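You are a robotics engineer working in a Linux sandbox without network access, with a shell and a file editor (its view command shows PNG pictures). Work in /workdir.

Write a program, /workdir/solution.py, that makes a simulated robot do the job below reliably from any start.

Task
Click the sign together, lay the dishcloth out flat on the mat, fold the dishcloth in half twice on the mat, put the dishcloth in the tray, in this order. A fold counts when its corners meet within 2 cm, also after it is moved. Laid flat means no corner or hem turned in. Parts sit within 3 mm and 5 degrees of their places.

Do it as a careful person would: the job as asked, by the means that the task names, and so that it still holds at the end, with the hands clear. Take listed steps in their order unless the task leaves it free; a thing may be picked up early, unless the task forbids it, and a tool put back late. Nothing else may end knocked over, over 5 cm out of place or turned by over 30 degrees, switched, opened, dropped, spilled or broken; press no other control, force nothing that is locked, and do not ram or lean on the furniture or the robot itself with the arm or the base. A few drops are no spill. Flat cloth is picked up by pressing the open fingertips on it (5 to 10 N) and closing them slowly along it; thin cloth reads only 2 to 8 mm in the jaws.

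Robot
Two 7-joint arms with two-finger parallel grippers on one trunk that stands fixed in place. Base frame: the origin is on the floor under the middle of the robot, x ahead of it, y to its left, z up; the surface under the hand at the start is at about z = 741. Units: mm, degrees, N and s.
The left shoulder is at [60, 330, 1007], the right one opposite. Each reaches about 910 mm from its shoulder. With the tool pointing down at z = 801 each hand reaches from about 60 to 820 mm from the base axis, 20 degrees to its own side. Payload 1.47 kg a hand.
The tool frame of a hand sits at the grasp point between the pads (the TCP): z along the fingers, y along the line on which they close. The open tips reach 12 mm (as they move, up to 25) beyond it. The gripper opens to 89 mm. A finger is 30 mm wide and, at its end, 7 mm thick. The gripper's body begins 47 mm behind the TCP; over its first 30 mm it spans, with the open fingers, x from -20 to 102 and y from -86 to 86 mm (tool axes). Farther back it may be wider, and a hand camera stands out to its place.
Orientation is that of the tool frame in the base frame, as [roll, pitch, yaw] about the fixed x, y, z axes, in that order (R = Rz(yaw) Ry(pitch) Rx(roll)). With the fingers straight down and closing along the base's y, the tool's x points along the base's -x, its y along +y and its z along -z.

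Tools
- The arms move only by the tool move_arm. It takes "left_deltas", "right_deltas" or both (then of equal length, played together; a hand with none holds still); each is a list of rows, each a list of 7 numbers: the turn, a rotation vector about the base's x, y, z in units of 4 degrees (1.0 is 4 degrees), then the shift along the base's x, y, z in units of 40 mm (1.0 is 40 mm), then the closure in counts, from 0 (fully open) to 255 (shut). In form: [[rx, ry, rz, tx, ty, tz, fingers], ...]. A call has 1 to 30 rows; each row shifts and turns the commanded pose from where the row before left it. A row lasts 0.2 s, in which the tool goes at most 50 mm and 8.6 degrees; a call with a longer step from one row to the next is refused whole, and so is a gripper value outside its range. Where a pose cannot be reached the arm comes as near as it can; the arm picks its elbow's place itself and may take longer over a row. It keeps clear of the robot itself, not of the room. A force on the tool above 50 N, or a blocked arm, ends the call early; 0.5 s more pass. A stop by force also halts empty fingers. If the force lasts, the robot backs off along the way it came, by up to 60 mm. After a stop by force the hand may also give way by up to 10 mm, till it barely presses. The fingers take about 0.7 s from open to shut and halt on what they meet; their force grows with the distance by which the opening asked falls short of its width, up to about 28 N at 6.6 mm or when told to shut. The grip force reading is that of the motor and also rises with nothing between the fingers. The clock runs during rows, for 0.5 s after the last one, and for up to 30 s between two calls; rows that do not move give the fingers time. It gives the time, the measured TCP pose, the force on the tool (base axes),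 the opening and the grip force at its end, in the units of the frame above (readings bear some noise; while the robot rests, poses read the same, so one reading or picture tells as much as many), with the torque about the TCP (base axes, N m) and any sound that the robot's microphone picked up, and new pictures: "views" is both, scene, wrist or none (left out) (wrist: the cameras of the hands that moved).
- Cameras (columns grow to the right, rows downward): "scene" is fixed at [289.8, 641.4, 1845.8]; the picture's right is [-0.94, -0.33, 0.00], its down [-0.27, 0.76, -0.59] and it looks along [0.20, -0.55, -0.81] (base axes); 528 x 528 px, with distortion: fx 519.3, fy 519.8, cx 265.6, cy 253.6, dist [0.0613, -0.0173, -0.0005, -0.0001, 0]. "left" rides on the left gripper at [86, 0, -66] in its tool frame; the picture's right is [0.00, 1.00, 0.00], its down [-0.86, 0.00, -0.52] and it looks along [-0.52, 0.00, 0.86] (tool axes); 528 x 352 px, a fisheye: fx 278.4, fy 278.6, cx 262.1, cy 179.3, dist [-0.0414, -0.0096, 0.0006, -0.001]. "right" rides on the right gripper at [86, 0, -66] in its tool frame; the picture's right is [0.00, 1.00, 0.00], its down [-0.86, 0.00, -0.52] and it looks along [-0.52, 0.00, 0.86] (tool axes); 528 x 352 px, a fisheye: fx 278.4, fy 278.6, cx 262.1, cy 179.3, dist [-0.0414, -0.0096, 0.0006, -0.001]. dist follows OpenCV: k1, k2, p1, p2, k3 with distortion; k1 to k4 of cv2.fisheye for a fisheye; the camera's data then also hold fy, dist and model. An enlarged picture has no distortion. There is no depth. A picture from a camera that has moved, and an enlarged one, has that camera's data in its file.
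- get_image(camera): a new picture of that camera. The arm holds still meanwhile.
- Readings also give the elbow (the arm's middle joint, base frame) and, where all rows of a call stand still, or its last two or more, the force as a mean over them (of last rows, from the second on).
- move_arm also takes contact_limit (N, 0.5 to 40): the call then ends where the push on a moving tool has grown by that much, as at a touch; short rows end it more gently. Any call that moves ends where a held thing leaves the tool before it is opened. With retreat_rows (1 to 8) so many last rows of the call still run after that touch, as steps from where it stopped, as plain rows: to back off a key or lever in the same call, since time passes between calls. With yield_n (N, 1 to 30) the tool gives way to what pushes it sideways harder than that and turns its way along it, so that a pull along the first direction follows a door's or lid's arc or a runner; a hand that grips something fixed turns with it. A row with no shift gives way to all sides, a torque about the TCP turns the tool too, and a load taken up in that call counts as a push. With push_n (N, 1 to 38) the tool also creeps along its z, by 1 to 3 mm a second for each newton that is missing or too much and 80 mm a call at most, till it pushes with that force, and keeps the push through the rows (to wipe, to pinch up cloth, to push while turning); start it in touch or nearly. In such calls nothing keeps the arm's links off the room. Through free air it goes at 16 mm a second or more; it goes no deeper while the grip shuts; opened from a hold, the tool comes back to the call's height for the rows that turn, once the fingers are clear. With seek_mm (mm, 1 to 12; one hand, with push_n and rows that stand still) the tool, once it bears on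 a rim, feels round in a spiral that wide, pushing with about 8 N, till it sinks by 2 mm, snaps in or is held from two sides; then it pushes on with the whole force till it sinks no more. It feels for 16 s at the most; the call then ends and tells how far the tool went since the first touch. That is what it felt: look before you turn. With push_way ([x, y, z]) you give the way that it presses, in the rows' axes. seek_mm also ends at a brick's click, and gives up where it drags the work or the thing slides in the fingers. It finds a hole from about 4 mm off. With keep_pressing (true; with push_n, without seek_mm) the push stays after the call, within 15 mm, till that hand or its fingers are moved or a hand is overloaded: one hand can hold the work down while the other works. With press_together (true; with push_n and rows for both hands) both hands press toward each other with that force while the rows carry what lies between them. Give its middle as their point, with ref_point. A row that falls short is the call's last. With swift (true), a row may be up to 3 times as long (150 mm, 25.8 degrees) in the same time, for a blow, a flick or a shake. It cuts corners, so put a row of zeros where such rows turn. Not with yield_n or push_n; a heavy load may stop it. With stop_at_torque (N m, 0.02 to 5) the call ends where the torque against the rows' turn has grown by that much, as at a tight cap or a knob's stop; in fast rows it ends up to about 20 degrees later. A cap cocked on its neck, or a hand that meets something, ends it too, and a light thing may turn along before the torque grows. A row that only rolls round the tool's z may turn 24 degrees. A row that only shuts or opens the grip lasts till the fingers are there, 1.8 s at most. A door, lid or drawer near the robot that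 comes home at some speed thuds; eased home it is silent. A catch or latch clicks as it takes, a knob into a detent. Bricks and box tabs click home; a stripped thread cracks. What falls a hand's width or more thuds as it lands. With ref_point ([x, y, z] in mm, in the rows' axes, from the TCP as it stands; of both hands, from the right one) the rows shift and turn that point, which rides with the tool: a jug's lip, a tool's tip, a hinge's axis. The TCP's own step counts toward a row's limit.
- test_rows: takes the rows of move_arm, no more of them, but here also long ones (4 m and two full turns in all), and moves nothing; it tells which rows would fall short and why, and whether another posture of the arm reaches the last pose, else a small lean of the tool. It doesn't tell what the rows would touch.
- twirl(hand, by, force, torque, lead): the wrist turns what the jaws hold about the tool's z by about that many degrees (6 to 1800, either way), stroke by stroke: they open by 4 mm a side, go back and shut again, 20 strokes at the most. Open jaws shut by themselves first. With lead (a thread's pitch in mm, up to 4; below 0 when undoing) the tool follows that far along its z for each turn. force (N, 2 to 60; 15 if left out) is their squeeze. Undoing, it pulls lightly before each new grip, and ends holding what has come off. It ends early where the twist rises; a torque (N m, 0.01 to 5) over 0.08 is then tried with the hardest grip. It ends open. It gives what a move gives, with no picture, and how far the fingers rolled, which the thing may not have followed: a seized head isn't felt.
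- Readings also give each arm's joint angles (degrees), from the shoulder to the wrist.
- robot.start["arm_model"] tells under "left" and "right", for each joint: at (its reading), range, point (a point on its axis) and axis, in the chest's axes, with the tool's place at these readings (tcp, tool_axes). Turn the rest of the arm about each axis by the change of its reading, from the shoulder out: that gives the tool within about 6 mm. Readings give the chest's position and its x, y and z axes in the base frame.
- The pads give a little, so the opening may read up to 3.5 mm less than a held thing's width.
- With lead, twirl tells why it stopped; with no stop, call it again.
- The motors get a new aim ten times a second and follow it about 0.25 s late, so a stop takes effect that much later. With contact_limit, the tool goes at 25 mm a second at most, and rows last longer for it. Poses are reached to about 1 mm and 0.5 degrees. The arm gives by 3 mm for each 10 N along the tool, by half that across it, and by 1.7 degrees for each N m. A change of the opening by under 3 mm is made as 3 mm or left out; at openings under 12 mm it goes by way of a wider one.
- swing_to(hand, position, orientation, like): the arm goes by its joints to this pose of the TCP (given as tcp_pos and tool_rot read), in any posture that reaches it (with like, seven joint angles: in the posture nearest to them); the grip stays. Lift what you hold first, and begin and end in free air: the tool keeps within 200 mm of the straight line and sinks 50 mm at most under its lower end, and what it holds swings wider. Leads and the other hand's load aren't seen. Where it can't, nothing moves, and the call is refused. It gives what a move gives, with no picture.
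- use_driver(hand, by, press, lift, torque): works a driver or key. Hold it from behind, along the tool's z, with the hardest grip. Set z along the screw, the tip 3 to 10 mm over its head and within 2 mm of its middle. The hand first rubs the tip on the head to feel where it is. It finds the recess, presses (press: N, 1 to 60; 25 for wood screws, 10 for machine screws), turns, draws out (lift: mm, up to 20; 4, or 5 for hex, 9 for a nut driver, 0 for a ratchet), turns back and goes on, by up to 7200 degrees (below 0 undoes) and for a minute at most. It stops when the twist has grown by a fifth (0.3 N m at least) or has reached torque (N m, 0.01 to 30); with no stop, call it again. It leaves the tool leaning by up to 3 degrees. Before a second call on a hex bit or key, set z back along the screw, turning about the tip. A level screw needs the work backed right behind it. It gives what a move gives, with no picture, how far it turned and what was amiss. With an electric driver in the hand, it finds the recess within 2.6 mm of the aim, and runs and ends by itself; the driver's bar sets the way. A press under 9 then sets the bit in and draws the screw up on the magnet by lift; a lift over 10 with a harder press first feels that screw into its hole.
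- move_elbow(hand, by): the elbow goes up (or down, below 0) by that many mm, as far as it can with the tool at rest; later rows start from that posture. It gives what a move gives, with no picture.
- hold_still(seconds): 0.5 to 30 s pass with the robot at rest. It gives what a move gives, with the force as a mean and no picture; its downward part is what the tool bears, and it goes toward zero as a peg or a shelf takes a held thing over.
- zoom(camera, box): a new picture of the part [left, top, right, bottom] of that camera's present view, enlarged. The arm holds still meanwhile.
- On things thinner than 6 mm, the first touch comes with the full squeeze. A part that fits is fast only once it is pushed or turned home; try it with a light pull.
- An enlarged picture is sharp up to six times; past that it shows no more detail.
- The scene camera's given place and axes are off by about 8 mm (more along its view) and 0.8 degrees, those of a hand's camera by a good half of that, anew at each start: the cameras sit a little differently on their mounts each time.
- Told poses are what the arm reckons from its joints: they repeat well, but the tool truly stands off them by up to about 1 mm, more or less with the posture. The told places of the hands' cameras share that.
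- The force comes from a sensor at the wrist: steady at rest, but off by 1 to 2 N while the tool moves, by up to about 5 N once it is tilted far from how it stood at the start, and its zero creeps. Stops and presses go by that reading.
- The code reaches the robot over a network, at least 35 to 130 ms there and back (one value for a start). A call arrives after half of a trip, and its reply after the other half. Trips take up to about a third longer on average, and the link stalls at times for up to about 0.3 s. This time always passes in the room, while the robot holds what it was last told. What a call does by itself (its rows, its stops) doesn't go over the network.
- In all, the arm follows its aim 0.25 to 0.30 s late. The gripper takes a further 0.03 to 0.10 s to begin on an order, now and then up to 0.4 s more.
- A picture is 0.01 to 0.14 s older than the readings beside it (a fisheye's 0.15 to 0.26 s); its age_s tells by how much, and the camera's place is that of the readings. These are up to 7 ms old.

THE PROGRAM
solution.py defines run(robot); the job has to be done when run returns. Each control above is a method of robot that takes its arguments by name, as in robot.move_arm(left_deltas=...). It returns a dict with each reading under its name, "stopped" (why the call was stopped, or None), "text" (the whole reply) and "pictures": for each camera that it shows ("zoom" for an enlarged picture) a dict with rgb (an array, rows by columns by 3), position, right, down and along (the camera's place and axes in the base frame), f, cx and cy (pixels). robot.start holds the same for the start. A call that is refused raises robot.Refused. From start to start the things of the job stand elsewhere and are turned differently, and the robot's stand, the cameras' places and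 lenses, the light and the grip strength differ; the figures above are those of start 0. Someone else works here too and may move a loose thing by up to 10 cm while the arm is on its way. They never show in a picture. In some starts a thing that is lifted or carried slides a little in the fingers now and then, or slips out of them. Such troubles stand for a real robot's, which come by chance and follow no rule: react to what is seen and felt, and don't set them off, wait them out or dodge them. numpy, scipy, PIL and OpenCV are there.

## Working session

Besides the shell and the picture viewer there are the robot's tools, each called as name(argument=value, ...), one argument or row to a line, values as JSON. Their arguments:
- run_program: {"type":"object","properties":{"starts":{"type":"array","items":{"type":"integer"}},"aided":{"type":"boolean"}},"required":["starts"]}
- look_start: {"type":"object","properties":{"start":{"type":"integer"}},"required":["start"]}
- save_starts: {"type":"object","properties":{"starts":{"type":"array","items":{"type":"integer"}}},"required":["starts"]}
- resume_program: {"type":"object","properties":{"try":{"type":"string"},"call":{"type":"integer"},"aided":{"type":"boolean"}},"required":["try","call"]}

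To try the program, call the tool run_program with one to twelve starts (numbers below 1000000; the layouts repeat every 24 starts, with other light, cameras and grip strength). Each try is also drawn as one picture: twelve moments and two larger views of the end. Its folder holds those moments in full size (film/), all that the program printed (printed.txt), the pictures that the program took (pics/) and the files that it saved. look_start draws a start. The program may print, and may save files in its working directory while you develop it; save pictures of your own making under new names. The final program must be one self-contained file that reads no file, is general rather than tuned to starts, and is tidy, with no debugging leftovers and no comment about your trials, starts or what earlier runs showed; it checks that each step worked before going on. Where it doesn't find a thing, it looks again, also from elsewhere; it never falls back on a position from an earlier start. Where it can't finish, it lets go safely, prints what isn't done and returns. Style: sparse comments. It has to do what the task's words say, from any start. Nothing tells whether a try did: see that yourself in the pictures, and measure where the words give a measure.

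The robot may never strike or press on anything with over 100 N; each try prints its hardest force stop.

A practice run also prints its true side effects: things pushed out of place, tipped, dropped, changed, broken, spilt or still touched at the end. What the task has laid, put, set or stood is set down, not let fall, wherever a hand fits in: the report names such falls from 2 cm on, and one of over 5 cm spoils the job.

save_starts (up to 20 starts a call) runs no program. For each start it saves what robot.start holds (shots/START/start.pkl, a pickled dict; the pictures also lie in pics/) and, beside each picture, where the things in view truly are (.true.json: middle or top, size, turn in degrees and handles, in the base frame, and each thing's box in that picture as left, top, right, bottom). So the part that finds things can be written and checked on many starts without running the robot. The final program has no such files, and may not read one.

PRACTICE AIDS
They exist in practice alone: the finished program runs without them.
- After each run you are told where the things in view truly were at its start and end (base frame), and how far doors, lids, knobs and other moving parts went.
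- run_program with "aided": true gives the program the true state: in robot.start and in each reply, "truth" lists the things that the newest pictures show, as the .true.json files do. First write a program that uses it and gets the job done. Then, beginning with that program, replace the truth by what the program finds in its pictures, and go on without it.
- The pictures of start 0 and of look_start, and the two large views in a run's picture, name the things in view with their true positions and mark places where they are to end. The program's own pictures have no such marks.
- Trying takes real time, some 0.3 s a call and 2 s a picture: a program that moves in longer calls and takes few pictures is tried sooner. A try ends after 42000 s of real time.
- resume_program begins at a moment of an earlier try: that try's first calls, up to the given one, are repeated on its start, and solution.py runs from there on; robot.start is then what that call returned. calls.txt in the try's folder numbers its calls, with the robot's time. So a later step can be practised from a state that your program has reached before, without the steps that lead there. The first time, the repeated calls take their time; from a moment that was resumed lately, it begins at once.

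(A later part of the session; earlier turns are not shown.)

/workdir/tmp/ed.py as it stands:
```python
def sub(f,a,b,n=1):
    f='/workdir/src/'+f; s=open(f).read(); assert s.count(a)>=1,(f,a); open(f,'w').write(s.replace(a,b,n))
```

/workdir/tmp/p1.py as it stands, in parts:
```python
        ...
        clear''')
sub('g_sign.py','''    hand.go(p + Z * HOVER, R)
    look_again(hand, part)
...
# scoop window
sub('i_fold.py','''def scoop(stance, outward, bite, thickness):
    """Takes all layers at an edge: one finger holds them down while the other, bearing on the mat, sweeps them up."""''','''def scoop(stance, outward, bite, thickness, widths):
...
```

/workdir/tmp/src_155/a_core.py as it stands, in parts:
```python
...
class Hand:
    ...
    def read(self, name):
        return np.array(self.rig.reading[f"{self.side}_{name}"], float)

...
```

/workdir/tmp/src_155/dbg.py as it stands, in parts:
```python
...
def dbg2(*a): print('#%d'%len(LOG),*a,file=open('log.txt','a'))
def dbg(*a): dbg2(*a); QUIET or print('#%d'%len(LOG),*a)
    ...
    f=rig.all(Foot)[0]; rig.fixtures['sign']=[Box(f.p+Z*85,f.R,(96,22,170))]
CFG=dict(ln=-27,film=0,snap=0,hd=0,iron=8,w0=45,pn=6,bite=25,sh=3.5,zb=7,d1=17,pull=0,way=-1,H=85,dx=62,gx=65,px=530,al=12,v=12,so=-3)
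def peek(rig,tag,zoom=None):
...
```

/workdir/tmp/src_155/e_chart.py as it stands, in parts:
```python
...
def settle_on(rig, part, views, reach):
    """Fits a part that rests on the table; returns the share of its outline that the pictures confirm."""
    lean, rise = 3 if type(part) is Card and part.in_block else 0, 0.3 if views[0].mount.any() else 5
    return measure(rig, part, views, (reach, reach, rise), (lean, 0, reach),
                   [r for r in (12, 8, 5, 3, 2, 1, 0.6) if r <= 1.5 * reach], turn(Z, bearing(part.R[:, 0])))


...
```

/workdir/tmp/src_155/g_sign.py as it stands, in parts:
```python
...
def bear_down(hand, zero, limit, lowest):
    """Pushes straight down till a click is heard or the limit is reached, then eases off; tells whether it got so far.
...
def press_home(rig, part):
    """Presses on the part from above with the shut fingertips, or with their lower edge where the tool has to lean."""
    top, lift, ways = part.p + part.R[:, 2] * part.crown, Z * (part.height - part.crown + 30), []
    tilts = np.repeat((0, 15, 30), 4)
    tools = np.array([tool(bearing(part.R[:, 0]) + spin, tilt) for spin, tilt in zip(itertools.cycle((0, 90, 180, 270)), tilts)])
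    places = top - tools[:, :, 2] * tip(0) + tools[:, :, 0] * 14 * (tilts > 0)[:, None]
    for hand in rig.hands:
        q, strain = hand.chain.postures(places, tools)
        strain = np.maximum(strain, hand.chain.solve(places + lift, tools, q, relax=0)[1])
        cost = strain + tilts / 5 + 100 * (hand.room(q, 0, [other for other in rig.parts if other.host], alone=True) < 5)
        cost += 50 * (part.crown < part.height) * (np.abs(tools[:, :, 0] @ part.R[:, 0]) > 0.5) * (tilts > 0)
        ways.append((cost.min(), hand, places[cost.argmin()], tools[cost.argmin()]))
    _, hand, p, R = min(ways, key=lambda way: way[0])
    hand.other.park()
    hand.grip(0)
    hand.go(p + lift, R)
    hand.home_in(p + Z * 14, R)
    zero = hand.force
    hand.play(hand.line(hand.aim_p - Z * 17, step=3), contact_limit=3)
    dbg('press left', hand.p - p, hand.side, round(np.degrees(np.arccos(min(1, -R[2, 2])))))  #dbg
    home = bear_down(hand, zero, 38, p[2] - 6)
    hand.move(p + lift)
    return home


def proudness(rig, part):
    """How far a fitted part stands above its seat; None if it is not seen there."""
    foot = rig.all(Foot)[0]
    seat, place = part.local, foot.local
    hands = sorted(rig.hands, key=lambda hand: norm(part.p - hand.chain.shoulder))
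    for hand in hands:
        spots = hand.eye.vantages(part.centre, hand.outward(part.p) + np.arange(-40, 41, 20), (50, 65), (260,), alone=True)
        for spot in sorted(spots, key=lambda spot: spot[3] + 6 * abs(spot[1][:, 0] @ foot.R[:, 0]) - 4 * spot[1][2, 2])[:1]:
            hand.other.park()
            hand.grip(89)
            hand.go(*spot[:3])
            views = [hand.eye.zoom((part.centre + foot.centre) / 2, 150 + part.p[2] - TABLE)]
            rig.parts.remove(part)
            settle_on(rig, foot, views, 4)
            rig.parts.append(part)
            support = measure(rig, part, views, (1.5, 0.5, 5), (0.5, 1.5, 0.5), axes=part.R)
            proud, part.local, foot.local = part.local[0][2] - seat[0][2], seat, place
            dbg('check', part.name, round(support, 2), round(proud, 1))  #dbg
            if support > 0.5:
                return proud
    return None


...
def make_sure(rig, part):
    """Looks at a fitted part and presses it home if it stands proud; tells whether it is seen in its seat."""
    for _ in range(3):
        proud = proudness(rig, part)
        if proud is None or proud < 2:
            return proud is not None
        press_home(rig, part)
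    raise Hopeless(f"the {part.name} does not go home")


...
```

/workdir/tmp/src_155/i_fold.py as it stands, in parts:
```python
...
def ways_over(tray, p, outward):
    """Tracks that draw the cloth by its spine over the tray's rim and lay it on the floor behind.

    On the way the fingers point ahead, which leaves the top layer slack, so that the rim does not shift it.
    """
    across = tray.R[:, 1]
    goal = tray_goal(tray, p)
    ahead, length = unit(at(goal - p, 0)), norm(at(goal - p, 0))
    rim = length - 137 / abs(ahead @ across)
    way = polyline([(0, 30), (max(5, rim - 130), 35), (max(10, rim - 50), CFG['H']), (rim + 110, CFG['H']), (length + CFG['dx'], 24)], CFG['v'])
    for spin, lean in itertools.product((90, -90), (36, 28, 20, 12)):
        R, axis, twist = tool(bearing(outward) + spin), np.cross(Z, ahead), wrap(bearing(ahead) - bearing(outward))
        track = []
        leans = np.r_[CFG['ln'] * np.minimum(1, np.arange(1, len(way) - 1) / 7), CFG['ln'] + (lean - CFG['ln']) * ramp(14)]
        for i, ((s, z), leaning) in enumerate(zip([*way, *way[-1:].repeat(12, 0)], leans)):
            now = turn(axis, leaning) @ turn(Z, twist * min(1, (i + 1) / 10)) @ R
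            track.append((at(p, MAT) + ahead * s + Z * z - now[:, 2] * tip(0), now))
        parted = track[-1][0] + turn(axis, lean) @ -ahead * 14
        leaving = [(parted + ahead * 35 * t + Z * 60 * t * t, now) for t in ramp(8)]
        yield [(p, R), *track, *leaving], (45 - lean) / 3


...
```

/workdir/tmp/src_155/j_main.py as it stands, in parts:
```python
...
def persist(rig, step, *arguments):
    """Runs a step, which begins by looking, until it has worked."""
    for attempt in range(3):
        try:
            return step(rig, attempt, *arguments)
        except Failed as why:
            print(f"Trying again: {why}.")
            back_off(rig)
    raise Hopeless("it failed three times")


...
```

View /workdir/tmp/a.png

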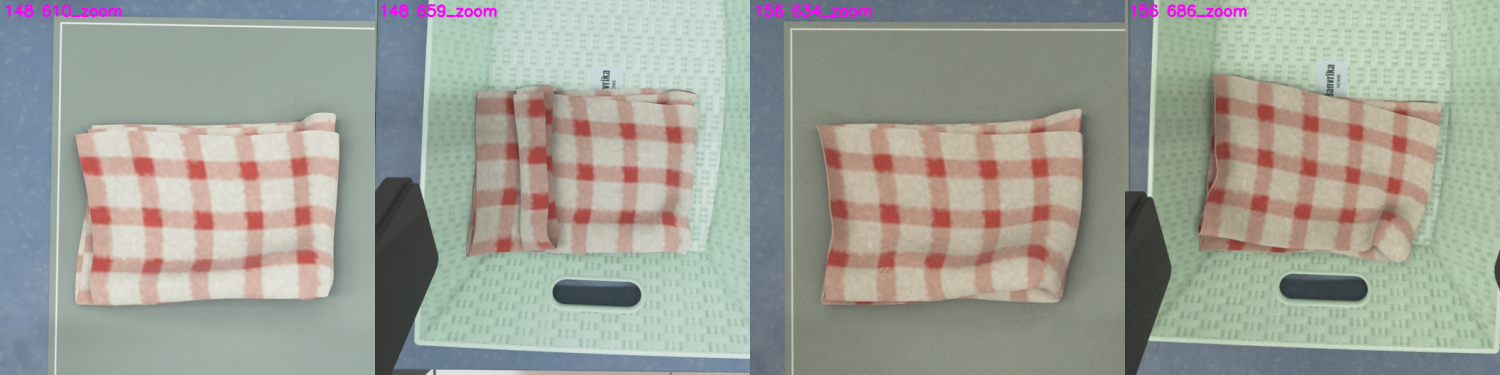

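```bash
cd /workdir; cat dev/e69.py; cat tmp/c5.py; cat tmp/c6.py
```

```text
def run(robot):
    global QUIET; c=CFG; QUIET=True
    rig=recall(robot); keep(rig); rig.left_to_do=collections.defaultdict(int,{"putting the cloth in the tray":0})
    line=[l for l in open('/workdir/dev/cfgs.txt') if l.startswith(('%d '%rig.layout,'* '))][0].split(' ',1)[1].strip(); dbg2('CFG',line)
    c.update(eval('dict(%s)'%line))
    try: do_cloth(rig)
    except (Failed,Hopeless) as why: print('FAILED',why); peek(rig,'end')
import sys,glob,numpy as np
for r in sys.argv[1:]:
  for d in sorted(glob.glob('/workdir/runs/%s_start*'%r)):
    try: L=[l.split()[1:] for l in open(d+'/log.txt')]
    except OSError: continue
    g=lambda k,n=None:[w for w in L if w and w[0]==k and (n is None or len(w)==n)]
    def t(f):
        try: return f()
        except (IndexError,ValueError,SyntaxError): return '-'
    F=lambda a:str(a).replace(' ','')
    lay=lambda k:[w for w in g(k,3) if w[2][0]=='y'][-1]
    Q=[w for w in g('quarter') if 'SPREAD' in w]; T=[w for w in g('tray') if 'SPREAD' in w]
    print(d.split('start')[-1],t(lambda:g('CFG')[0][1].replace('=','')),t(lambda:''.join(g('pinch')[-1][1:])),t(lambda:''.join([w for w in g('strip') if 'yaw' in w][-1][-2:])),t(lambda:g('far')[-1][1][0]),'p'+t(lambda:g('top')[-1][1]),'sc',' '.join('%.0f/%.0f'%(float(w[1]),float(w[2])) for w in g('scoop')),
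      'O',t(lambda:F(eval(lay('open')[1])[2])),'drag',t(lambda:int(lay('brushed')[2][1:])-int(lay('open')[2][1:])),'Q',t(lambda:F(eval(Q[0][-3])[1:])),t(lambda:Q[0][-1]),'>',t(lambda:Q[-1][-3]),t(lambda:Q[-1][-1]),'T',t(lambda:T[-1][-3]),t(lambda:T[-1][-1]),t(lambda:T[-1][1]))
import sys,glob,numpy as np
F=lambda a:str(np.array(a).tolist()).replace(' ','')
for r in sys.argv[1:]:
  for d in sorted(glob.glob('/workdir/runs/%s_start*'%r)):
    try:
      L=[l.split()[1:] for l in open(d+'/log.txt')]
      g=lambda k,n=None:[w for w in L if w and w[0]==k and (n is None or len(w)==n)]
      Q=[w for w in g('quarter') if 'SPREAD' in w]; T=[w for w in g('tray') if 'SPREAD' in w]
      st=[eval(Q[0][-3]),eval(Q[-1][-3]),eval(g('s',3)[-1][1]),eval(g('c',3)[-1][1]),eval(T[-1][-3])]
      print(d.split('/')[-1].replace('_start',':'),g('CFG')[0][1][:14],'%.0f/%.0f'%tuple(map(float,g('scoop')[-1][1:3])),*[k+' '+' '.join(F(np.subtract(s[i],s[j]) if j else s[i]) for s in (st[1],st[2],st[4])) for k,i,j in (('c0',0,0),('c2',1,0),('c32',2,1))],T[-1][-1])
    except Exception as e: pass
```

```bash
cd /workdir; python3 - <<'E'
import glob,re,numpy as np
n=0
for f in sorted(glob.glob('runs/1[2-5]*_start*/log.txt')):
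    s=open(f).read(); T=re.findall(r'tray m\S+ a\S+ yaw \S+ (\S+) SPREAD (\d+)',s); Q=re.findall(r'quarter m\S+ a\S+ yaw \S+ (\S+) SPREAD (\d+)',s); C=re.findall(r'CFG (.*)',s)
    if T and Q:
        n+=1
        if int(T[-1][1])>int(Q[-1][1])+22: print(f.split('/')[1],C[:1],Q[-1],T[-1],re.findall(r'scoop (.*)',s)[-1:])
print(n)
E
```

```text
120_start77 [] ('[[-2,-6],[7,5],[-9,-10]]', '22') ('[[-5,-2],[13,1],[7,-59]]', '64') ['6.8 5.4']
121_start75 [] ('[[-13,-8],[-10,23],[-24,22]]', '33') ('[[-145,-64],[7,19],[-176,-46]]', '195') ['4.3 2.3']
121_start79 [] ('[[-22,-33],[-16,-6],[-31,-11]]', '40') ('[[-75,-69],[-10,5],[-93,-61]]', '111') ['2.4 2.1']
127_start73 [] ('[[-1,-8,-1],[-6,-7,2],[-4,-7,4]]', '9') ('[[1,-1,-2],[-5,-11,1],[-17,-30,3]]', '35') ['4.0 3.7']
127_start83 [] ('[[0,-2,-2],[-2,21,-3],[-3,10,10]]', '23') ('[[-2,-2,-3],[-9,-48,24],[-11,-68,7]]', '69') ['12.1 11.2']
135_start74 ['bite=18,b2=42'] ('[[0,-5,-2],[11,9,0],[8,6,8]]', '18') ('[[-2,-3,-9],[6,-1,5],[-38,-16,-31]]', '59') ['2.1 2.1']
139_start76 ['sense=1,bite=44,lean=36,zr=24'] ('[[-9,6,1],[-7,1,-2],[-3,-7,-3]]', '15') ('[[7,-2,1],[-72,-28,-1],[-142,-124,-1]]', '193') ['4.0 3.6']
142_start99 ['sh=2'] ('[[-1,-3,-2],[2,21,8],[-5,7,12]]', '27') ('[[-1,-2,-5],[0,4,19],[-41,-11,-9]]', '52') ['12.4 9.6']
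155_start148 [] ('[[0,0,-2],[4,3,0],[0,5,4]]', '8') ('[[-2,-2,-3],[-1,-58,10],[-7,-64,-4]]', '65') ['3.6 3.2']
220
```

```bash
cd /workdir; grep -n "rim\|Hs\|'H'" dev/e63.py dev/e64.py | cut -c1-330; python3 tmp/c6.py 154 | cut -c1-200; for d in runs/155_start*; do grep -E "^#[0-9]+ (quarter m|tray m|scoop)" $d/log.txt | tail -3 | cut -d' ' -f2- | sed 's/ yaw [0-9]*//; s/quarter m.... a....//' | tr '\n' ' '; echo; done
```

```text
dev/e63.py:33:    ahead = unit(at(goal - p, 0)); length = norm(at(goal - p, 0)); slant = abs(ahead @ across); rim = length - 137 / slant
dev/e63.py:34:    way = polyline([(0, 30), (max(5, rim - 130), 35), (max(10, rim - 50), 100), (rim + 20, 92), (rim + 110, 45), (length + CFG['dx'], 24)], CFG['ds'])
dev/e64.py:33:    ahead = unit(at(goal - p, 0)); length = norm(at(goal - p, 0)); slant = abs(ahead @ across); rim = length - 137 / slant
dev/e64.py:34:    way = polyline([(0, 30), (max(5, rim - 130), 35), (max(10, rim - 50), 100), (rim + 20, max(92, CFG['H'])), (rim + CFG['Hs'], CFG['H']), (length + CFG['dx'], 24)], CFG['ds'])
dev/e64.py:90:    c.update(dx=55,ds=10,how='drag',H=120,Hs=120,tv=32,ti=6,tl=-8,to=50,tb=1,tp=5,tz=6,tg=1,t0=0,tr=0); c.update(eval('dict(%s)'%line))
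154:72 ln=-35 7/3 c0 [-1,-3,-1] [-2,-4,-1] [-2,-5,-7] c2 [9,-3,2] [8,-3,2] [7,1,1] c32 [3,-3,10] [2,-5,10] [-1,-3,5] 15
154:75 ln=-35,iron=8 4/4 c0 [0,-4,-1] [-1,-4,-1] [-2,-3,-6] c2 [3,-2,2] [2,-3,2] [4,-1,1] c32 [1,3,7] [1,1,8] [-2,1,4] 12
154:76 ln=-35 6/6 c0 [-2,0,-1] [-2,0,-1] [-3,-2,-3] c2 [-1,0,2] [-4,-4,1] [-12,-12,-5] c32 [9,11,6] [6,8,8] [4,9,10] 18
154:77 ln=-35 7/5 c0 [0,-5,-1] [0,-4,-2] [-2,-5,-7] c2 [0,-6,2] [-3,-12,1] [-8,-12,-11] c32 [8,9,4] [1,3,3] [0,6,4] 18
154:78 ln=-15 4/4 c0 [2,-5,-1] [1,-5,-1] [-1,-2,-4] c2 [3,0,2] [3,-1,2] [3,-3,-1] c32 [5,0,8] [4,-1,8] [1,2,3] 8
154:79 ln=-35 12/6 c0 [-1,-2,-1] [-2,-2,-1] [-3,-4,-8] c2 [1,-1,2] [-2,-5,2] [-14,-11,-10] c32 [9,7,10] [5,4,11] [3,4,11] 20
154:80 ln=-35,iron=8 4/3 c0 [1,-6,-2] [0,-5,-2] [0,-3,-6] c2 [1,-3,1] [1,-4,1] [2,-1,1] c32 [0,0,10] [-1,0,10] [-2,0,7] 14
154:82 ln=-35 4/4 c0 [1,-4,-2] [0,-4,-2] [-4,-4,-7] c2 [3,5,0] [3,4,0] [3,0,1] c32 [1,-3,10] [-2,-6,11] [-7,-3,1] 11
154:85 ln=-35,iron=8 3/3 c0 [-1,-4,-1] [-2,-5,-1] [-2,-2,-5] c2 [5,1,2] [4,0,2] [5,1,1] c32 [-2,2,8] [-1,-1,8] [-3,-2,3] 10
154:86 ln=-15 4/4 c0 [1,-6,-1] [1,-7,-1] [-1,-3,-7] c2 [5,0,2] [5,-2,2] [6,-2,0] c32 [5,2,9] [2,-1,10] [-2,-2,6] 14
154:94 ln=-15 5/5 c0 [0,-5,-1] [0,-5,-1] [-1,-2,-7] c2 [4,-5,2] [3,-7,2] [0,-7,-9] c32 [6,9,6] [1,3,6] [0,3,7] 11
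154:95 ln=-35,iron=8 4/4 c0 [0,-6,-1] [-1,-5,-1] [-2,-4,-7] c2 [5,-3,2] [4,-3,2] [4,2,1] c32 [-2,3,3] [-2,1,3] [-4,0,2] 12
 [[2,-5,-1],[6,0,2],[6,0,10]] SPREAD 13 scoop 3.6 3.6 tray m0.90 a0.95 [[1,-2,-5],[5,-2,1],[2,-4,5]] SPREAD 10 
 [[-1,-4,-1],[5,-3,2],[10,0,9]] SPREAD 15 scoop 3.1 2.8 tray m0.95 a1.12 [[-1,-3,-5],[4,0,2],[2,0,4]] SPREAD 10 
 [[1,-2,-2],[1,0,1],[0,1,10]] SPREAD 12 scoop 3.2 3.2 tray m0.88 a0.93 [[0,-3,-7],[0,-2,0],[-5,-2,4]] SPREAD 12 

 [[0,0,-2],[4,3,0],[0,5,4]] SPREAD 8 scoop 3.6 3.2 tray m0.93 a0.97 [[-2,-2,-3],[-1,-58,10],[-7,-64,-4]] SPREAD 65 
 [[0,-4,-2],[-3,8,1],[-9,3,10]] SPREAD 17 scoop 7.6 3.9 tray m0.88 a0.95 [[-1,-9,-2],[-7,5,1],[-13,3,11]] SPREAD 21 
 [[1,-4,-2],[6,6,0],[2,-1,11]] SPREAD 13 scoop 4.5 3.9 tray m0.87 a0.93 [[-2,-3,-5],[6,1,2],[-2,-6,4]] SPREAD 11 
 [[3,-2,-2],[2,3,0],[5,-2,8]] SPREAD 10 scoop 3.6 3.2 tray m0.88 a0.94 [[0,-4,-7],[0,1,3],[-9,-4,0]] SPREAD 11 
 [[-2,-3,-1],[2,-2,2],[4,0,9]] SPREAD 12 scoop 4.0 3.6 tray m0.84 a0.89 [[-2,-2,-4],[0,-1,1],[-3,-1,4]] SPREAD 8 
 [[-1,-3,-1],[7,0,2],[8,-3,11]] SPREAD 15 scoop 3.1 3.1 tray m0.89 a0.94 [[-3,-3,-7],[5,1,0],[2,1,2]] SPREAD 11 
 [[-1,-4,-1],[-1,-1,2],[5,-1,9]] SPREAD 12 scoop 3.2 3.2 tray m0.86 a0.93 [[-1,-2,-6],[0,0,2],[-1,0,3]] SPREAD 9 
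 [[-1,-4,-1],[1,0,2],[6,0,9]] SPREAD 13 scoop 6.5 3.2 tray m0.86 a0.93 [[-2,-2,-5],[-1,-1,1],[-1,-1,3]] SPREAD 8 
```

```bash
cd /workdir/tmp; cat > p3.py <<'E'
from ed import sub
sub('i_fold.py',"(rim + 110, CFG['H'])","(rim + CFG['Hs'], CFG['H'])")
sub('dbg.py',"CFG=dict(ln=-27,","CFG=dict(Hs=110,ln=-27,")
sub('g_sign.py','''    dbg('press left', hand.p - p, hand.side, round(np.degrees(np.arccos(min(1, -R[2, 2])))))  #dbg
    home = bear_down(hand, zero, 38, p[2] - 6)''','''    dbg('press left', hand.p - p, hand.side, round(np.degrees(np.arccos(min(1, -R[2, 2])))))  #dbg
    home = bear_down(hand, zero, 38, p[2] - 6) and hand.p[2] < p[2] + 1.5
    dbg2('pressed', hand.p - p)  #dbg''')
sub('g_sign.py','''    """Presses on the part from above with the shut fingertips, or with their lower edge where the tool has to lean."""''','''    """Presses on the part with the shut fingertips, or their lower edge where the tool leans; tells whether it is felt to be home."""''')
sub('g_sign.py','''    for _ in range(3):
        proud = proudness(rig, part)
        if proud is None or proud < 2:
            return proud is not None
        press_home(rig, part)
''','''    for attempt in range(3):
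        proud = proudness(rig, part)
        if proud is None or proud < 2:
            return proud is not None
        if press_home(rig, part) and attempt:
            return True
''')
sub('g_sign.py','''            settle_on(rig, foot, views, 4)
            rig.parts.append(part)''','''            if settle_on(rig, foot, views, 4) < 0.6:
                settle_on(rig, foot, views, 8)
            rig.parts.append(part)''')
E
python3 p3.py; cd ..; cat > dev/cfgs.txt <<'E'
72 H=110,Hs=125
75 H=110,Hs=125
76 H=110,Hs=125
77 H=110,Hs=125
78 H=100,Hs=135,ln=-18
79 H=100,Hs=135,ln=-18
80 H=100,Hs=135,ln=-18
82 H=100,Hs=135,ln=-18
85 H=80,Hs=80
86 H=80,Hs=80
94 H=80,Hs=80
95 H=80,Hs=80
E
./mk.sh e69; grep -v "^#[0-9]*       \[" runs/155_start157/log.txt | grep -n -B8 -A6 "foot has been moved" | cut -c1-150 | head -70
```

```text
81-#299   meas m93 frame sup 0.26 [616.   50.7 876.3] d [0. 0. 0.] [0. 0. 0.]
82-#299   meas m95 frame sup 0.21 [616.   49.  892.1] d [0. 0. 0.] [0. 0. 0.]
83-#299   meas m97 frame sup 0.22 [616.   49.  884.1] d [0. 0. 0.] [0. 0. 0.]
84-#299   meas m99 frame sup 0.26 [616.   49.  876.1] d [0. 0. 0.] [0. 0. 0.]
85-#299   meas m101 frame sup 0.13 [616.   51.  892.1] d [0. 0. 0.] [0. 0. 0.]
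86-#299   meas m103 frame sup 0.10 [616.   51.  884.1] d [0. 0. 0.] [0. 0. 0.]
87-#299   meas m105 frame sup 0.10 [616.   51.  876.1] d [0. 0. 0.] [0. 0. 0.]
88-#301   meas m107 foot sup 0.49 [614.4  50.1 752.4] d [-1.4  0.3 -0.2] [0.  0.  0.6]
89:#301 FAILED the foot has been moved < sight_in click_in mount build_sign do_sign
90-#308 near cloth foot 145.0 False
91-#308  rec m112 foot True [0.95 0.94 0.95] [612.  48. 753.]
92-#316   meas m112 frame sup 0.45 [613.3  47.1 890.9] d [ 0.6 -0.  -0.6] [ 0.3 -0.1  0. ]
93-#316   meas m114 frame sup 0.40 [612.2  48.4 882.3] d [-0.4  1.3 -1.2] [1.5 0.1 0. ]
94-#316   meas m116 frame sup 0.40 [612.2  48.4 882.3] d [-0.4  1.3  6.8] [1.5 0.1 0. ]
95-#316   meas m118 frame sup 0.24 [612.6  47.2 891.5] d [0. 0. 0.] [0. 0. 0.]
--
123-#368   meas m163 card sup 0.51 [614.3  49.1 892.7] d [-0.8 -1.4 -2.2] [-0.   0.1 -0.2]
124-#368   meas m165 card sup 0.77 [613.8  48.8 914.6] d [-1.1  4.2  3.2] [ 9.9 -0.4 -0.3]
125-#368   meas m167 card sup 0.60 [613.7  47.5 911.2] d [-1.1  2.9  7.8] [ 6.7 -0.4 -0.4]
126-#368   meas m169 card sup 0.45 [614.1  46.5 894.9] d [-0.8  1.9 -0.6] [ 2.9 -0.2 -0.2]
127-#368   meas m171 card sup 0.78 [613.7  48.7 913.7] d [-1.6 -7.7  2.3] [-8.5  0.2 -0.4]
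128-#368   meas m173 card sup 0.49 [614.1  51.1 904.5] d [-1.3 -5.3  1. ] [-1.7  0.  -0.2]
129-#368   meas m175 card sup 0.47 [614.6  53.4 892.1] d [-0.7 -3.  -3.3] [ 1.2  0.1 -0. ]
130-#370   meas m177 foot sup 0.42 [613.7  48.3 752.6] d [-1.  -1.7  0.1] [ 0.   0.  -0.4]
131:#370 FAILED the foot has been moved < sight_in click_in mount build_sign do_sign
132-#379 near cloth foot 145.0 False
133-#379  rec m182 foot True [0.67 0.62 0.18] [615.  48. 753.]
134-#388   meas m182 card sup 0.75 [616.2  48.1 911.5] d [ 0.1  0.3 -0. ] [ 0.1 -0.1  0.1]
135-#388   meas m184 card sup 0.76 [616.2  47.9 910.6] d [0.  0.1 7. ] [ 1.7 -0.4  0. ]
136-#388   meas m186 card sup 0.51 [616.5  48.3 893.8] d [ 0.4  0.5 -1.7] [ 0.2 -0.3 -0.1]
137-#388   meas m188 card sup 0.74 [616.   45.6 911.5] d [-0.   3.  -0.8] [10.  -0.5  0. ]
--
159-#475   meas m219 clip sup 0.28 [613.5  48.7 931.4] d [0. 0. 0.] [0. 0. 0.]
160-#475   meas m221 clip sup 0.71 [612.3  47.7 948.3] d [-1.   2.1  0.6] [ 4.8 -0.2 -0.2]
161-#475   meas m223 clip sup 0.56 [612.3  47.9 944.4] d [-1.   2.3  4.8] [-0.6 -0.1 -0.3]
162-#475   meas m225 clip sup 0.29 [613.3  45.6 931.6] d [0. 0. 0.] [0. 0. 0.]
163-#475   meas m227 clip sup 0.60 [612.4  48.7 946.8] d [-1.2 -3.1 -0.9] [-1.9  0.1 -0.3]
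164-#475   meas m229 clip sup 0.55 [613.1  49.1 944.3] d [-0.5 -2.7  4.7] [ 1.7 -0.1 -0.1]
165-#475   meas m231 clip sup 0.20 [613.6  51.8 931.6] d [0. 0. 0.] [0. 0. 0.]
166-#477   meas m233 foot sup 0.48 [614.1  48.2 753.5] d [ 0.5 -0.1  0.3] [-0.   0.  -0.4]
167:#477 FAILED the foot has been moved < sight_in click_in mount build_sign do_sign
168-#483 near cloth foot 200.0 False
169-#483  rec m238 foot True [0.21 0.17 0.68] [615.  48. 752.]
170-#491   meas m238 clip sup 0.84 [616.2  47.8 945.6] d [-0.2  0.1  0. ] [ 0.8 -0.   0. ]
171-#491   meas m240 clip sup 0.82 [616.2  47.8 945.5] d [-0.2  0.1  8. ] [ 0.8 -0.  -0. ]
172-#491   meas m242 clip sup 0.30 [616.5  47.7 929.5] d [0. 0. 0.] [0. 0. 0.]
173-#491   meas m244 clip sup 0.76 [616.   47.7 943.9] d [-0.4  2.6 -2.1] [ 4.  -0.1 -0.1]
```

run_program(
  starts=[72,75,76,77,78,79,80,82,85,86,94,95],
  aided=true,
)

```text
start 72: the program ran to its end; ended at 272 s after 150 calls; force stops 0; side effects: none; picture: runs/156_start72/film.png
truly, at the start (base frame, mm): card frame middle [678.0, -317.0, 769.0], turned -164.0 degrees; offer card middle [693.0, 149.0, 778.0], turned -87.0 degrees; header clip middle [689.0, 272.0, 755.0], turned 82.0 degrees; sign post middle [685.0, -209.0, 749.0], turned 176.0 degrees; sign post middle [670.0, -111.0, 749.0], turned 98.0 degrees; dishcloth middle [458.0, 253.0, 739.0], its own corners [[316.0, 462.0, 741.0], [273.0, 199.0, 674.0], [592.0, 52.0, 742.0], [691.0, 315.0, 741.0]], 100% lying open; mat top [490.0, -100.0, 741.0], turned -90.0 degrees; show tray top [545.0, -543.0, 744.0], turned -80.0 degrees
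truly, at the end (base frame, mm): card frame middle [678.0, -317.0, 769.0], turned -164.0 degrees; offer card middle [693.0, 149.0, 778.0], turned -87.0 degrees; header clip middle [689.0, 272.0, 755.0], turned 82.0 degrees; sign post middle [685.0, -211.0, 749.0], turned -94.0 degrees; sign post middle [670.0, -111.0, 749.0], turned 98.0 degrees; dishcloth middle [569.0, -527.0, 750.0], its own corners [[616.0, -429.0, 763.0], [608.0, -423.0, 761.0], [614.0, -421.0, 760.0], [615.0, -424.0, 754.0]], 27% lying open; mat top [490.0, -100.0, 741.0], turned -90.0 degrees; show tray top [545.0, -543.0, 744.0], turned -80.0 degrees; tray middle [545.0, -543.0, 771.0], turned -80.0 degrees

start 75: the program ran to its end; ended at 313 s after 167 calls; force stops 0; side effects: none; picture: runs/156_start75/film.png
truly, at the start (base frame, mm): card frame middle [620.0, -316.0, 769.0], turned -156.0 degrees; offer card middle [679.0, 106.0, 778.0], turned -88.0 degrees; header clip middle [637.0, 122.0, 755.0], turned -90.0 degrees; sign post middle [657.0, -143.0, 749.0], turned 165.0 degrees; sign post middle [663.0, -226.0, 749.0], turned -94.0 degrees; dishcloth middle [408.0, 213.0, 740.0], its own corners [[218.0, 345.0, 702.0], [217.0, 64.0, 725.0], [614.0, 87.0, 741.0], [593.0, 368.0, 741.0]], 100% lying open; mat top [440.0, -150.0, 741.0], turned -90.0 degrees; show tray top [544.0, -545.0, 744.0], turned -101.0 degrees; card block middle [677.0, 106.0, 750.0], turned -88.0 degrees; sign foot middle [665.0, -50.0, 752.0], turned -90.0 degrees; leaflet middle [838.0, -18.0, 873.0], turned -98.0 degrees
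truly, at the end (base frame, mm): card frame middle [620.0, -316.0, 769.0], turned -156.0 degrees; offer card middle [679.0, 106.0, 778.0], turned -88.0 degrees; header clip middle [637.0, 122.0, 755.0], turned -90.0 degrees; sign post middle [657.0, -143.0, 749.0], turned 165.0 degrees; sign post middle [663.0, -226.0, 749.0], turned -94.0 degrees; dishcloth middle [471.0, -520.0, 752.0], its own corners [[532.0, -426.0, 768.0], [528.0, -427.0, 764.0], [533.0, -428.0, 763.0], [537.0, -432.0, 757.0]], 25% lying open; mat top [440.0, -150.0, 741.0], turned -90.0 degrees; show tray top [544.0, -545.0, 744.0], turned -101.0 degrees; tray middle [544.0, -545.0, 771.0], turned -101.0 degrees

start 76: the program ran to its end; ended at 279 s after 151 calls; force stops 0; side effects: none; picture: runs/156_start76/film.png
truly, at the start (base frame, mm): card frame middle [619.0, -209.0, 769.0], turned 18.0 degrees; offer card middle [644.0, 78.0, 778.0], turned -92.0 degrees; header clip middle [706.0, 148.0, 755.0], turned 96.0 degrees; sign post middle [659.0, -328.0, 749.0], turned 115.0 degrees; sign post middle [742.0, -320.0, 749.0], turned -153.0 degrees; dishcloth middle [402.0, 270.0, 739.0], its own corners [[249.0, 472.0, 741.0], [223.0, 204.0, 671.0], [547.0, 77.0, 742.0], [631.0, 345.0, 741.0]], 100% lying open; mat top [440.0, -150.0, 741.0], turned -90.0 degrees; show tray top [490.0, -585.0, 744.0], turned -92.0 degrees
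truly, at the end (base frame, mm): card frame middle [619.0, -209.0, 769.0], turned 18.0 degrees; offer card middle [644.0, 78.0, 778.0], turned -92.0 degrees; header clip middle [706.0, 148.0, 755.0], turned 96.0 degrees; sign post middle [659.0, -328.0, 749.0], turned 115.0 degrees; sign post middle [742.0, -320.0, 749.0], turned -153.0 degrees; dishcloth middle [424.0, -568.0, 750.0], its own corners [[497.0, -481.0, 757.0], [492.0, -477.0, 755.0], [494.0, -479.0, 751.0], [497.0, -480.0, 748.0]], 26% lying open; mat top [440.0, -150.0, 741.0], turned -90.0 degrees; show tray top [490.0, -585.0, 744.0], turned -92.0 degrees; tray middle [490.0, -585.0, 771.0], turned -92.0 degrees

start 77: the program ran to its end; ended at 279 s after 154 calls; force stops 0; side effects: none; picture: runs/156_start77/film.png
truly, at the start (base frame, mm): card frame middle [683.0, -55.0, 768.0], turned -178.0 degrees; offer card middle [697.0, 162.0, 778.0], turned -103.0 degrees; header clip middle [634.0, 251.0, 755.0], turned 95.0 degrees; sign post middle [738.0, -223.0, 749.0], turned 125.0 degrees; sign post middle [677.0, -166.0, 749.0], turned -86.0 degrees; dishcloth middle [400.0, 307.0, 739.0], its own corners [[221.0, 406.0, 675.0], [227.0, 132.0, 738.0], [622.0, 213.0, 741.0], [561.0, 488.0, 741.0]], 100% lying open; mat top [440.0, -50.0, 741.0], turned -90.0 degrees; show tray top [524.0, -487.0, 744.0], turned -81.0 degrees; sign foot middle [665.0, 50.0, 752.0], turned -90.0 degrees; card block middle [696.0, 162.0, 750.0], turned -103.0 degrees; tray middle [524.0, -487.0, 771.0], turned -81.0 degrees
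truly, at the end (base frame, mm): card frame middle [683.0, -55.0, 768.0], turned -178.0 degrees; offer card middle [697.0, 162.0, 778.0], turned -103.0 degrees; header clip middle [634.0, 251.0, 755.0], turned 95.0 degrees; sign post middle [738.0, -223.0, 749.0], turned 125.0 degrees; sign post middle [677.0, -166.0, 749.0], turned -86.0 degrees; dishcloth middle [517.0, -479.0, 750.0], its own corners [[569.0, -377.0, 756.0], [558.0, -374.0, 758.0], [558.0, -370.0, 759.0], [561.0, -374.0, 752.0]], 27% lying open; mat top [440.0, -50.0, 741.0], turned -90.0 degrees; show tray top [524.0, -487.0, 744.0], turned -81.0 degrees; tray middle [524.0, -487.0, 771.0], turned -81.0 degrees

start 78: the program ran to its end; ended at 295 s after 161 calls; force stops 0; side effects: none; picture: runs/156_start78/film.png
truly, at the start (base frame, mm): card frame middle [730.0, -184.0, 768.0], turned 11.0 degrees; offer card middle [705.0, 273.0, 778.0], turned -88.0 degrees; header clip middle [632.0, 271.0, 755.0], turned 58.0 degrees; sign post middle [732.0, 163.0, 749.0], turned -108.0 degrees; sign post middle [698.0, 32.0, 749.0], turned -12.0 degrees; dishcloth middle [421.0, 375.0, 740.0], its own corners [[241.0, 553.0, 741.0], [213.0, 275.0, 709.0], [593.0, 205.0, 742.0], [638.0, 483.0, 741.0]], 100% lying open; mat top [440.0, 50.0, 741.0], turned -90.0 degrees; show tray top [475.0, -394.0, 744.0], turned -90.0 degrees; tray middle [475.0, -394.0, 771.0], turned -90.0 degrees; sign foot middle [665.0, 150.0, 752.0], turned -90.0 degrees; card block middle [703.0, 273.0, 750.0], turned -88.0 degrees
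truly, at the end (base frame, mm): card frame middle [730.0, -184.0, 768.0], turned 11.0 degrees; offer card middle [705.0, 273.0, 778.0], turned -88.0 degrees; header clip middle [632.0, 271.0, 755.0], turned 58.0 degrees; sign post middle [732.0, 163.0, 749.0], turned -108.0 degrees; sign post middle [698.0, 32.0, 749.0], turned -12.0 degrees; dishcloth middle [443.0, -383.0, 750.0], its own corners [[504.0, -288.0, 759.0], [502.0, -286.0, 759.0], [504.0, -284.0, 758.0], [504.0, -287.0, 752.0]], 26% lying open; mat top [440.0, 50.0, 741.0], turned -90.0 degrees; show tray top [475.0, -394.0, 744.0], turned -90.0 degrees; tray middle [475.0, -394.0, 771.0], turned -90.0 degrees

start 79: the program ran to its end; ended at 290 s after 159 calls; force stops 0; side effects: none; picture: runs/156_start79/film.png
truly, at the start (base frame, mm): card frame middle [712.0, -244.0, 768.0], turned 175.0 degrees; offer card middle [581.0, 219.0, 778.0], turned -60.0 degrees; header clip middle [592.0, 334.0, 755.0], turned -137.0 degrees; sign post middle [651.0, -147.0, 749.0], turned -98.0 degrees; sign post middle [597.0, -94.0, 749.0], turned 95.0 degrees; dishcloth middle [361.0, 337.0, 739.0], its own corners [[212.0, 542.0, 741.0], [173.0, 276.0, 679.0], [502.0, 141.0, 742.0], [592.0, 407.0, 741.0]], 100% lying open; mat top [390.0, -50.0, 741.0], turned -90.0 degrees; show tray top [499.0, -434.0, 744.0], turned -95.0 degrees; card block middle [579.0, 218.0, 750.0], turned -60.0 degrees; sign foot middle [615.0, 50.0, 752.0], turned -90.0 degrees; leaflet middle [812.0, 90.0, 873.0], turned -90.0 degrees
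truly, at the end (base frame, mm): card frame middle [712.0, -244.0, 768.0], turned 175.0 degrees; offer card middle [581.0, 219.0, 778.0], turned -60.0 degrees; header clip middle [586.0, 335.0, 755.0], turned -144.0 degrees; sign post middle [651.0, -147.0, 749.0], turned -98.0 degrees; sign post middle [597.0, -94.0, 749.0], turned 95.0 degrees; dishcloth middle [422.0, -417.0, 751.0], its own corners [[481.0, -324.0, 762.0], [473.0, -320.0, 763.0], [477.0, -320.0, 762.0], [480.0, -322.0, 758.0]], 25% lying open; mat top [390.0, -50.0, 741.0], turned -90.0 degrees; show tray top [499.0, -434.0, 744.0], turned -95.0 degrees; tray middle [499.0, -434.0, 771.0], turned -95.0 degrees

start 80: the program ran to its end; ended at 377 s after 199 calls; force stops 0; side effects: none; picture: runs/156_start80/film.png
truly, at the start (base frame, mm): card frame middle [684.0, -127.0, 768.0], turned -114.0 degrees; offer card middle [679.0, 257.0, 778.0], turned -88.0 degrees; header clip middle [702.0, 403.0, 755.0], turned 6.0 degrees; sign post middle [610.0, 261.0, 749.0], turned -27.0 degrees; sign post middle [803.0, -183.0, 749.0], turned 130.0 degrees; dishcloth middle [409.0, 314.0, 740.0], its own corners [[273.0, 526.0, 741.0], [222.0, 265.0, 677.0], [545.0, 121.0, 742.0], [633.0, 347.0, 741.0]], 97% lying open; mat top [440.0, 0.0, 741.0], turned -90.0 degrees; show tray top [522.0, -421.0, 744.0], turned -87.0 degrees; card block middle [677.0, 256.0, 750.0], turned -88.0 degrees; sign foot middle [665.0, 100.0, 752.0], turned -90.0 degrees; tray middle [522.0, -421.0, 771.0], turned -87.0 degrees
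truly, at the end (base frame, mm): card frame middle [684.0, -127.0, 768.0], turned -114.0 degrees; offer card middle [679.0, 257.0, 778.0], turned -88.0 degrees; header clip middle [702.0, 403.0, 755.0], turned 6.0 degrees; sign post middle [610.0, 261.0, 749.0], turned -27.0 degrees; sign post middle [803.0, -183.0, 749.0], turned 130.0 degrees; dishcloth middle [468.0, -410.0, 750.0], its own corners [[527.0, -314.0, 763.0], [525.0, -315.0, 757.0], [526.0, -310.0, 758.0], [525.0, -313.0, 753.0]], 26% lying open; mat top [440.0, 0.0, 741.0], turned -90.0 degrees; show tray top [522.0, -421.0, 744.0], turned -87.0 degrees; tray middle [522.0, -421.0, 771.0], turned -87.0 degrees

start 82: the program ran to its end; ended at 285 s after 157 calls; force stops 0; side effects: none; picture: runs/156_start82/film.png
truly, at the start (base frame, mm): card frame middle [700.0, -240.0, 768.0], turned -79.0 degrees; offer card middle [743.0, 162.0, 778.0], turned -100.0 degrees; header clip middle [721.0, 269.0, 755.0], turned -3.0 degrees; sign post middle [676.0, -98.0, 750.0], turned -20.0 degrees; sign post middle [767.0, -70.0, 749.0], turned 109.0 degrees; dishcloth middle [461.0, 312.0, 740.0], its own corners [[267.0, 431.0, 698.0], [274.0, 153.0, 736.0], [673.0, 198.0, 741.0], [637.0, 477.0, 741.0]], 100% lying open; mat top [490.0, -50.0, 741.0], turned -90.0 degrees; show tray top [592.0, -472.0, 744.0], turned -91.0 degrees; sign foot middle [715.0, 50.0, 752.0], turned -90.0 degrees
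truly, at the end (base frame, mm): card frame middle [700.0, -240.0, 768.0], turned -79.0 degrees; offer card middle [743.0, 162.0, 778.0], turned -100.0 degrees; header clip middle [721.0, 269.0, 755.0], turned -3.0 degrees; sign post middle [676.0, -98.0, 750.0], turned -20.0 degrees; sign post middle [767.0, -70.0, 749.0], turned 109.0 degrees; dishcloth middle [519.0, -455.0, 751.0], its own corners [[583.0, -364.0, 760.0], [575.0, -360.0, 764.0], [582.0, -360.0, 762.0], [584.0, -363.0, 756.0]], 26% lying open; mat top [490.0, -50.0, 741.0], turned -90.0 degrees; show tray top [592.0, -472.0, 744.0], turned -91.0 degrees; tray middle [592.0, -472.0, 772.0], turned -91.0 degrees

start 85: the program ran to its end; ended at 320 s after 173 calls; force stops 1, the hardest at 50 N; side effects: none; picture: runs/156_start85/film.png
truly, at the start (base frame, mm): card frame middle [709.0, -202.0, 768.0], turned -128.0 degrees; offer card middle [615.0, 223.0, 778.0], turned -64.0 degrees; header clip middle [547.0, 405.0, 755.0], turned 57.0 degrees; sign post middle [599.0, -66.0, 775.0], turned -109.0 degrees; sign post middle [591.0, -142.0, 749.0], turned -141.0 degrees; dishcloth middle [373.0, 349.0, 742.0], its own corners [[222.0, 549.0, 741.0], [165.0, 282.0, 697.0], [521.0, 160.0, 742.0], [585.0, 426.0, 751.0]], 100% lying open; mat top [390.0, -50.0, 741.0], turned -90.0 degrees; show tray top [501.0, -437.0, 744.0], turned -84.0 degrees; card block middle [613.0, 223.0, 750.0], turned -64.0 degrees; sign foot middle [615.0, 50.0, 752.0], turned -90.0 degrees; tray middle [501.0, -437.0, 771.0], turned -84.0 degrees; leaflet middle [774.0, 87.0, 873.0], turned -91.0 degrees
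truly, at the end (base frame, mm): card frame middle [709.0, -202.0, 768.0], turned -128.0 degrees; offer card middle [615.0, 223.0, 778.0], turned -64.0 degrees; header clip middle [547.0, 405.0, 755.0], turned 57.0 degrees; sign post middle [599.0, -66.0, 775.0], turned -109.0 degrees; sign post middle [591.0, -142.0, 749.0], turned -141.0 degrees; dishcloth middle [435.0, -433.0, 751.0], its own corners [[487.0, -336.0, 767.0], [479.0, -335.0, 773.0], [483.0, -335.0, 769.0], [484.0, -337.0, 763.0]], 26% lying open; mat top [390.0, -50.0, 741.0], turned -90.0 degrees; show tray top [505.0, -448.0, 744.0], turned -82.0 degrees; tray middle [505.0, -448.0, 772.0], turned -82.0 degrees
Trying again: stopped in row 10 (right hand): the force on the tool passed its limit at 50 N (the readings are from after the stop); the commanded pose is now the measured one.

start 86: the program ran to its end; ended at 275 s after 152 calls; force stops 0; side effects: none; picture: runs/156_start86/film.png
truly, at the start (base frame, mm): card frame middle [751.0, -263.0, 768.0], turned -141.0 degrees; offer card middle [763.0, 161.0, 778.0], turned -71.0 degrees; header clip middle [779.0, 326.0, 755.0], turned -79.0 degrees; sign post middle [690.0, 205.0, 749.0], turned -34.0 degrees; sign post middle [721.0, -60.0, 749.0], turned 54.0 degrees; dishcloth middle [510.0, 308.0, 739.0], its own corners [[378.0, 523.0, 741.0], [322.0, 264.0, 675.0], [637.0, 106.0, 742.0], [741.0, 358.0, 741.0]], 100% lying open; mat top [540.0, -50.0, 741.0], turned -90.0 degrees; show tray top [629.0, -493.0, 744.0], turned -84.0 degrees
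truly, at the end (base frame, mm): card frame middle [751.0, -263.0, 768.0], turned -141.0 degrees; offer card middle [763.0, 161.0, 778.0], turned -71.0 degrees; header clip middle [779.0, 326.0, 755.0], turned -79.0 degrees; sign post middle [690.0, 205.0, 749.0], turned -34.0 degrees; sign post middle [721.0, -60.0, 749.0], turned 54.0 degrees; dishcloth middle [544.0, -488.0, 746.0], its own corners [[594.0, -389.0, 745.0], [582.0, -380.0, 744.0], [585.0, -376.0, 742.0], [585.0, -382.0, 741.0]], 27% lying open; mat top [540.0, -50.0, 741.0], turned -90.0 degrees; show tray top [687.0, -703.0, 766.0], turned -44.0 degrees; tray middle [684.0, -704.0, 792.0], turned -44.0 degrees
FAILED the cloth does not lie folded in the tray

start 94: the program ran to its end; ended at 337 s after 181 calls; force stops 0; side effects: none; picture: runs/156_start94/film.png
truly, at the start (base frame, mm): card frame middle [702.0, -204.0, 768.0], turned -170.0 degrees; offer card middle [639.0, 302.0, 778.0], turned -62.0 degrees; header clip middle [679.0, 409.0, 755.0], turned 107.0 degrees; sign post middle [761.0, -99.0, 749.0], turned -139.0 degrees; sign post middle [645.0, -81.0, 749.0], turned -127.0 degrees; dishcloth middle [405.0, 338.0, 739.0], its own corners [[227.0, 515.0, 731.0], [223.0, 237.0, 686.0], [576.0, 168.0, 742.0], [620.0, 446.0, 741.0]], 100% lying open; mat top [440.0, 0.0, 741.0], turned -90.0 degrees; show tray top [540.0, -423.0, 744.0], turned -98.0 degrees; card block middle [637.0, 301.0, 750.0], turned -62.0 degrees; tray middle [540.0, -423.0, 771.0], turned -98.0 degrees; sign foot middle [665.0, 100.0, 752.0], turned -90.0 degrees
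truly, at the end (base frame, mm): card frame middle [702.0, -204.0, 768.0], turned -170.0 degrees; offer card middle [639.0, 302.0, 778.0], turned -62.0 degrees; header clip middle [679.0, 409.0, 755.0], turned 107.0 degrees; sign post middle [761.0, -99.0, 749.0], turned -139.0 degrees; sign post middle [645.0, -81.0, 749.0], turned -127.0 degrees; dishcloth middle [468.0, -409.0, 745.0], its own corners [[522.0, -307.0, 752.0], [518.0, -304.0, 743.0], [534.0, -316.0, 743.0], [535.0, -321.0, 741.0]], 27% lying open; mat top [440.0, 0.0, 741.0], turned -90.0 degrees; show tray top [585.0, -634.0, 744.0], turned -69.0 degrees; tray middle [585.0, -634.0, 772.0], turned -69.0 degrees
Trying again: the layers of the cloth were not taken evenly.
FAILED the cloth does not lie folded in the tray

start 95: the program ran to its end; ended at 293 s after 156 calls; force stops 0; side effects: none; picture: runs/156_start95/film.png
truly, at the start (base frame, mm): card frame middle [769.0, -265.0, 768.0], turned -172.0 degrees; offer card middle [757.0, 193.0, 778.0], turned -61.0 degrees; header clip middle [639.0, 404.0, 755.0], turned -21.0 degrees; sign post middle [698.0, -104.0, 749.0], turned 169.0 degrees; sign post middle [768.0, 85.0, 749.0], turned 62.0 degrees; dishcloth middle [460.0, 263.0, 740.0], its own corners [[267.0, 393.0, 703.0], [269.0, 113.0, 731.0], [666.0, 141.0, 741.0], [633.0, 399.0, 772.0]], 100% lying open; mat top [490.0, -50.0, 741.0], turned -90.0 degrees; show tray top [537.0, -486.0, 744.0], turned -103.0 degrees; tray middle [537.0, -486.0, 771.0], turned -103.0 degrees; card block middle [756.0, 192.0, 750.0], turned -61.0 degrees; sign foot middle [715.0, 50.0, 752.0], turned -90.0 degrees
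truly, at the end (base frame, mm): card frame middle [769.0, -265.0, 768.0], turned -172.0 degrees; offer card middle [757.0, 193.0, 778.0], turned -61.0 degrees; header clip middle [639.0, 404.0, 755.0], turned -21.0 degrees; sign post middle [698.0, -104.0, 749.0], turned 169.0 degrees; sign post middle [768.0, 85.0, 749.0], turned 62.0 degrees; dishcloth middle [466.0, -458.0, 752.0], its own corners [[535.0, -375.0, 771.0], [532.0, -373.0, 771.0], [537.0, -375.0, 769.0], [539.0, -378.0, 762.0]], 25% lying open; mat top [490.0, -50.0, 741.0], turned -90.0 degrees; show tray top [539.0, -493.0, 744.0], turned -101.0 degrees; tray middle [539.0, -493.0, 772.0], turned -101.0 degrees
```

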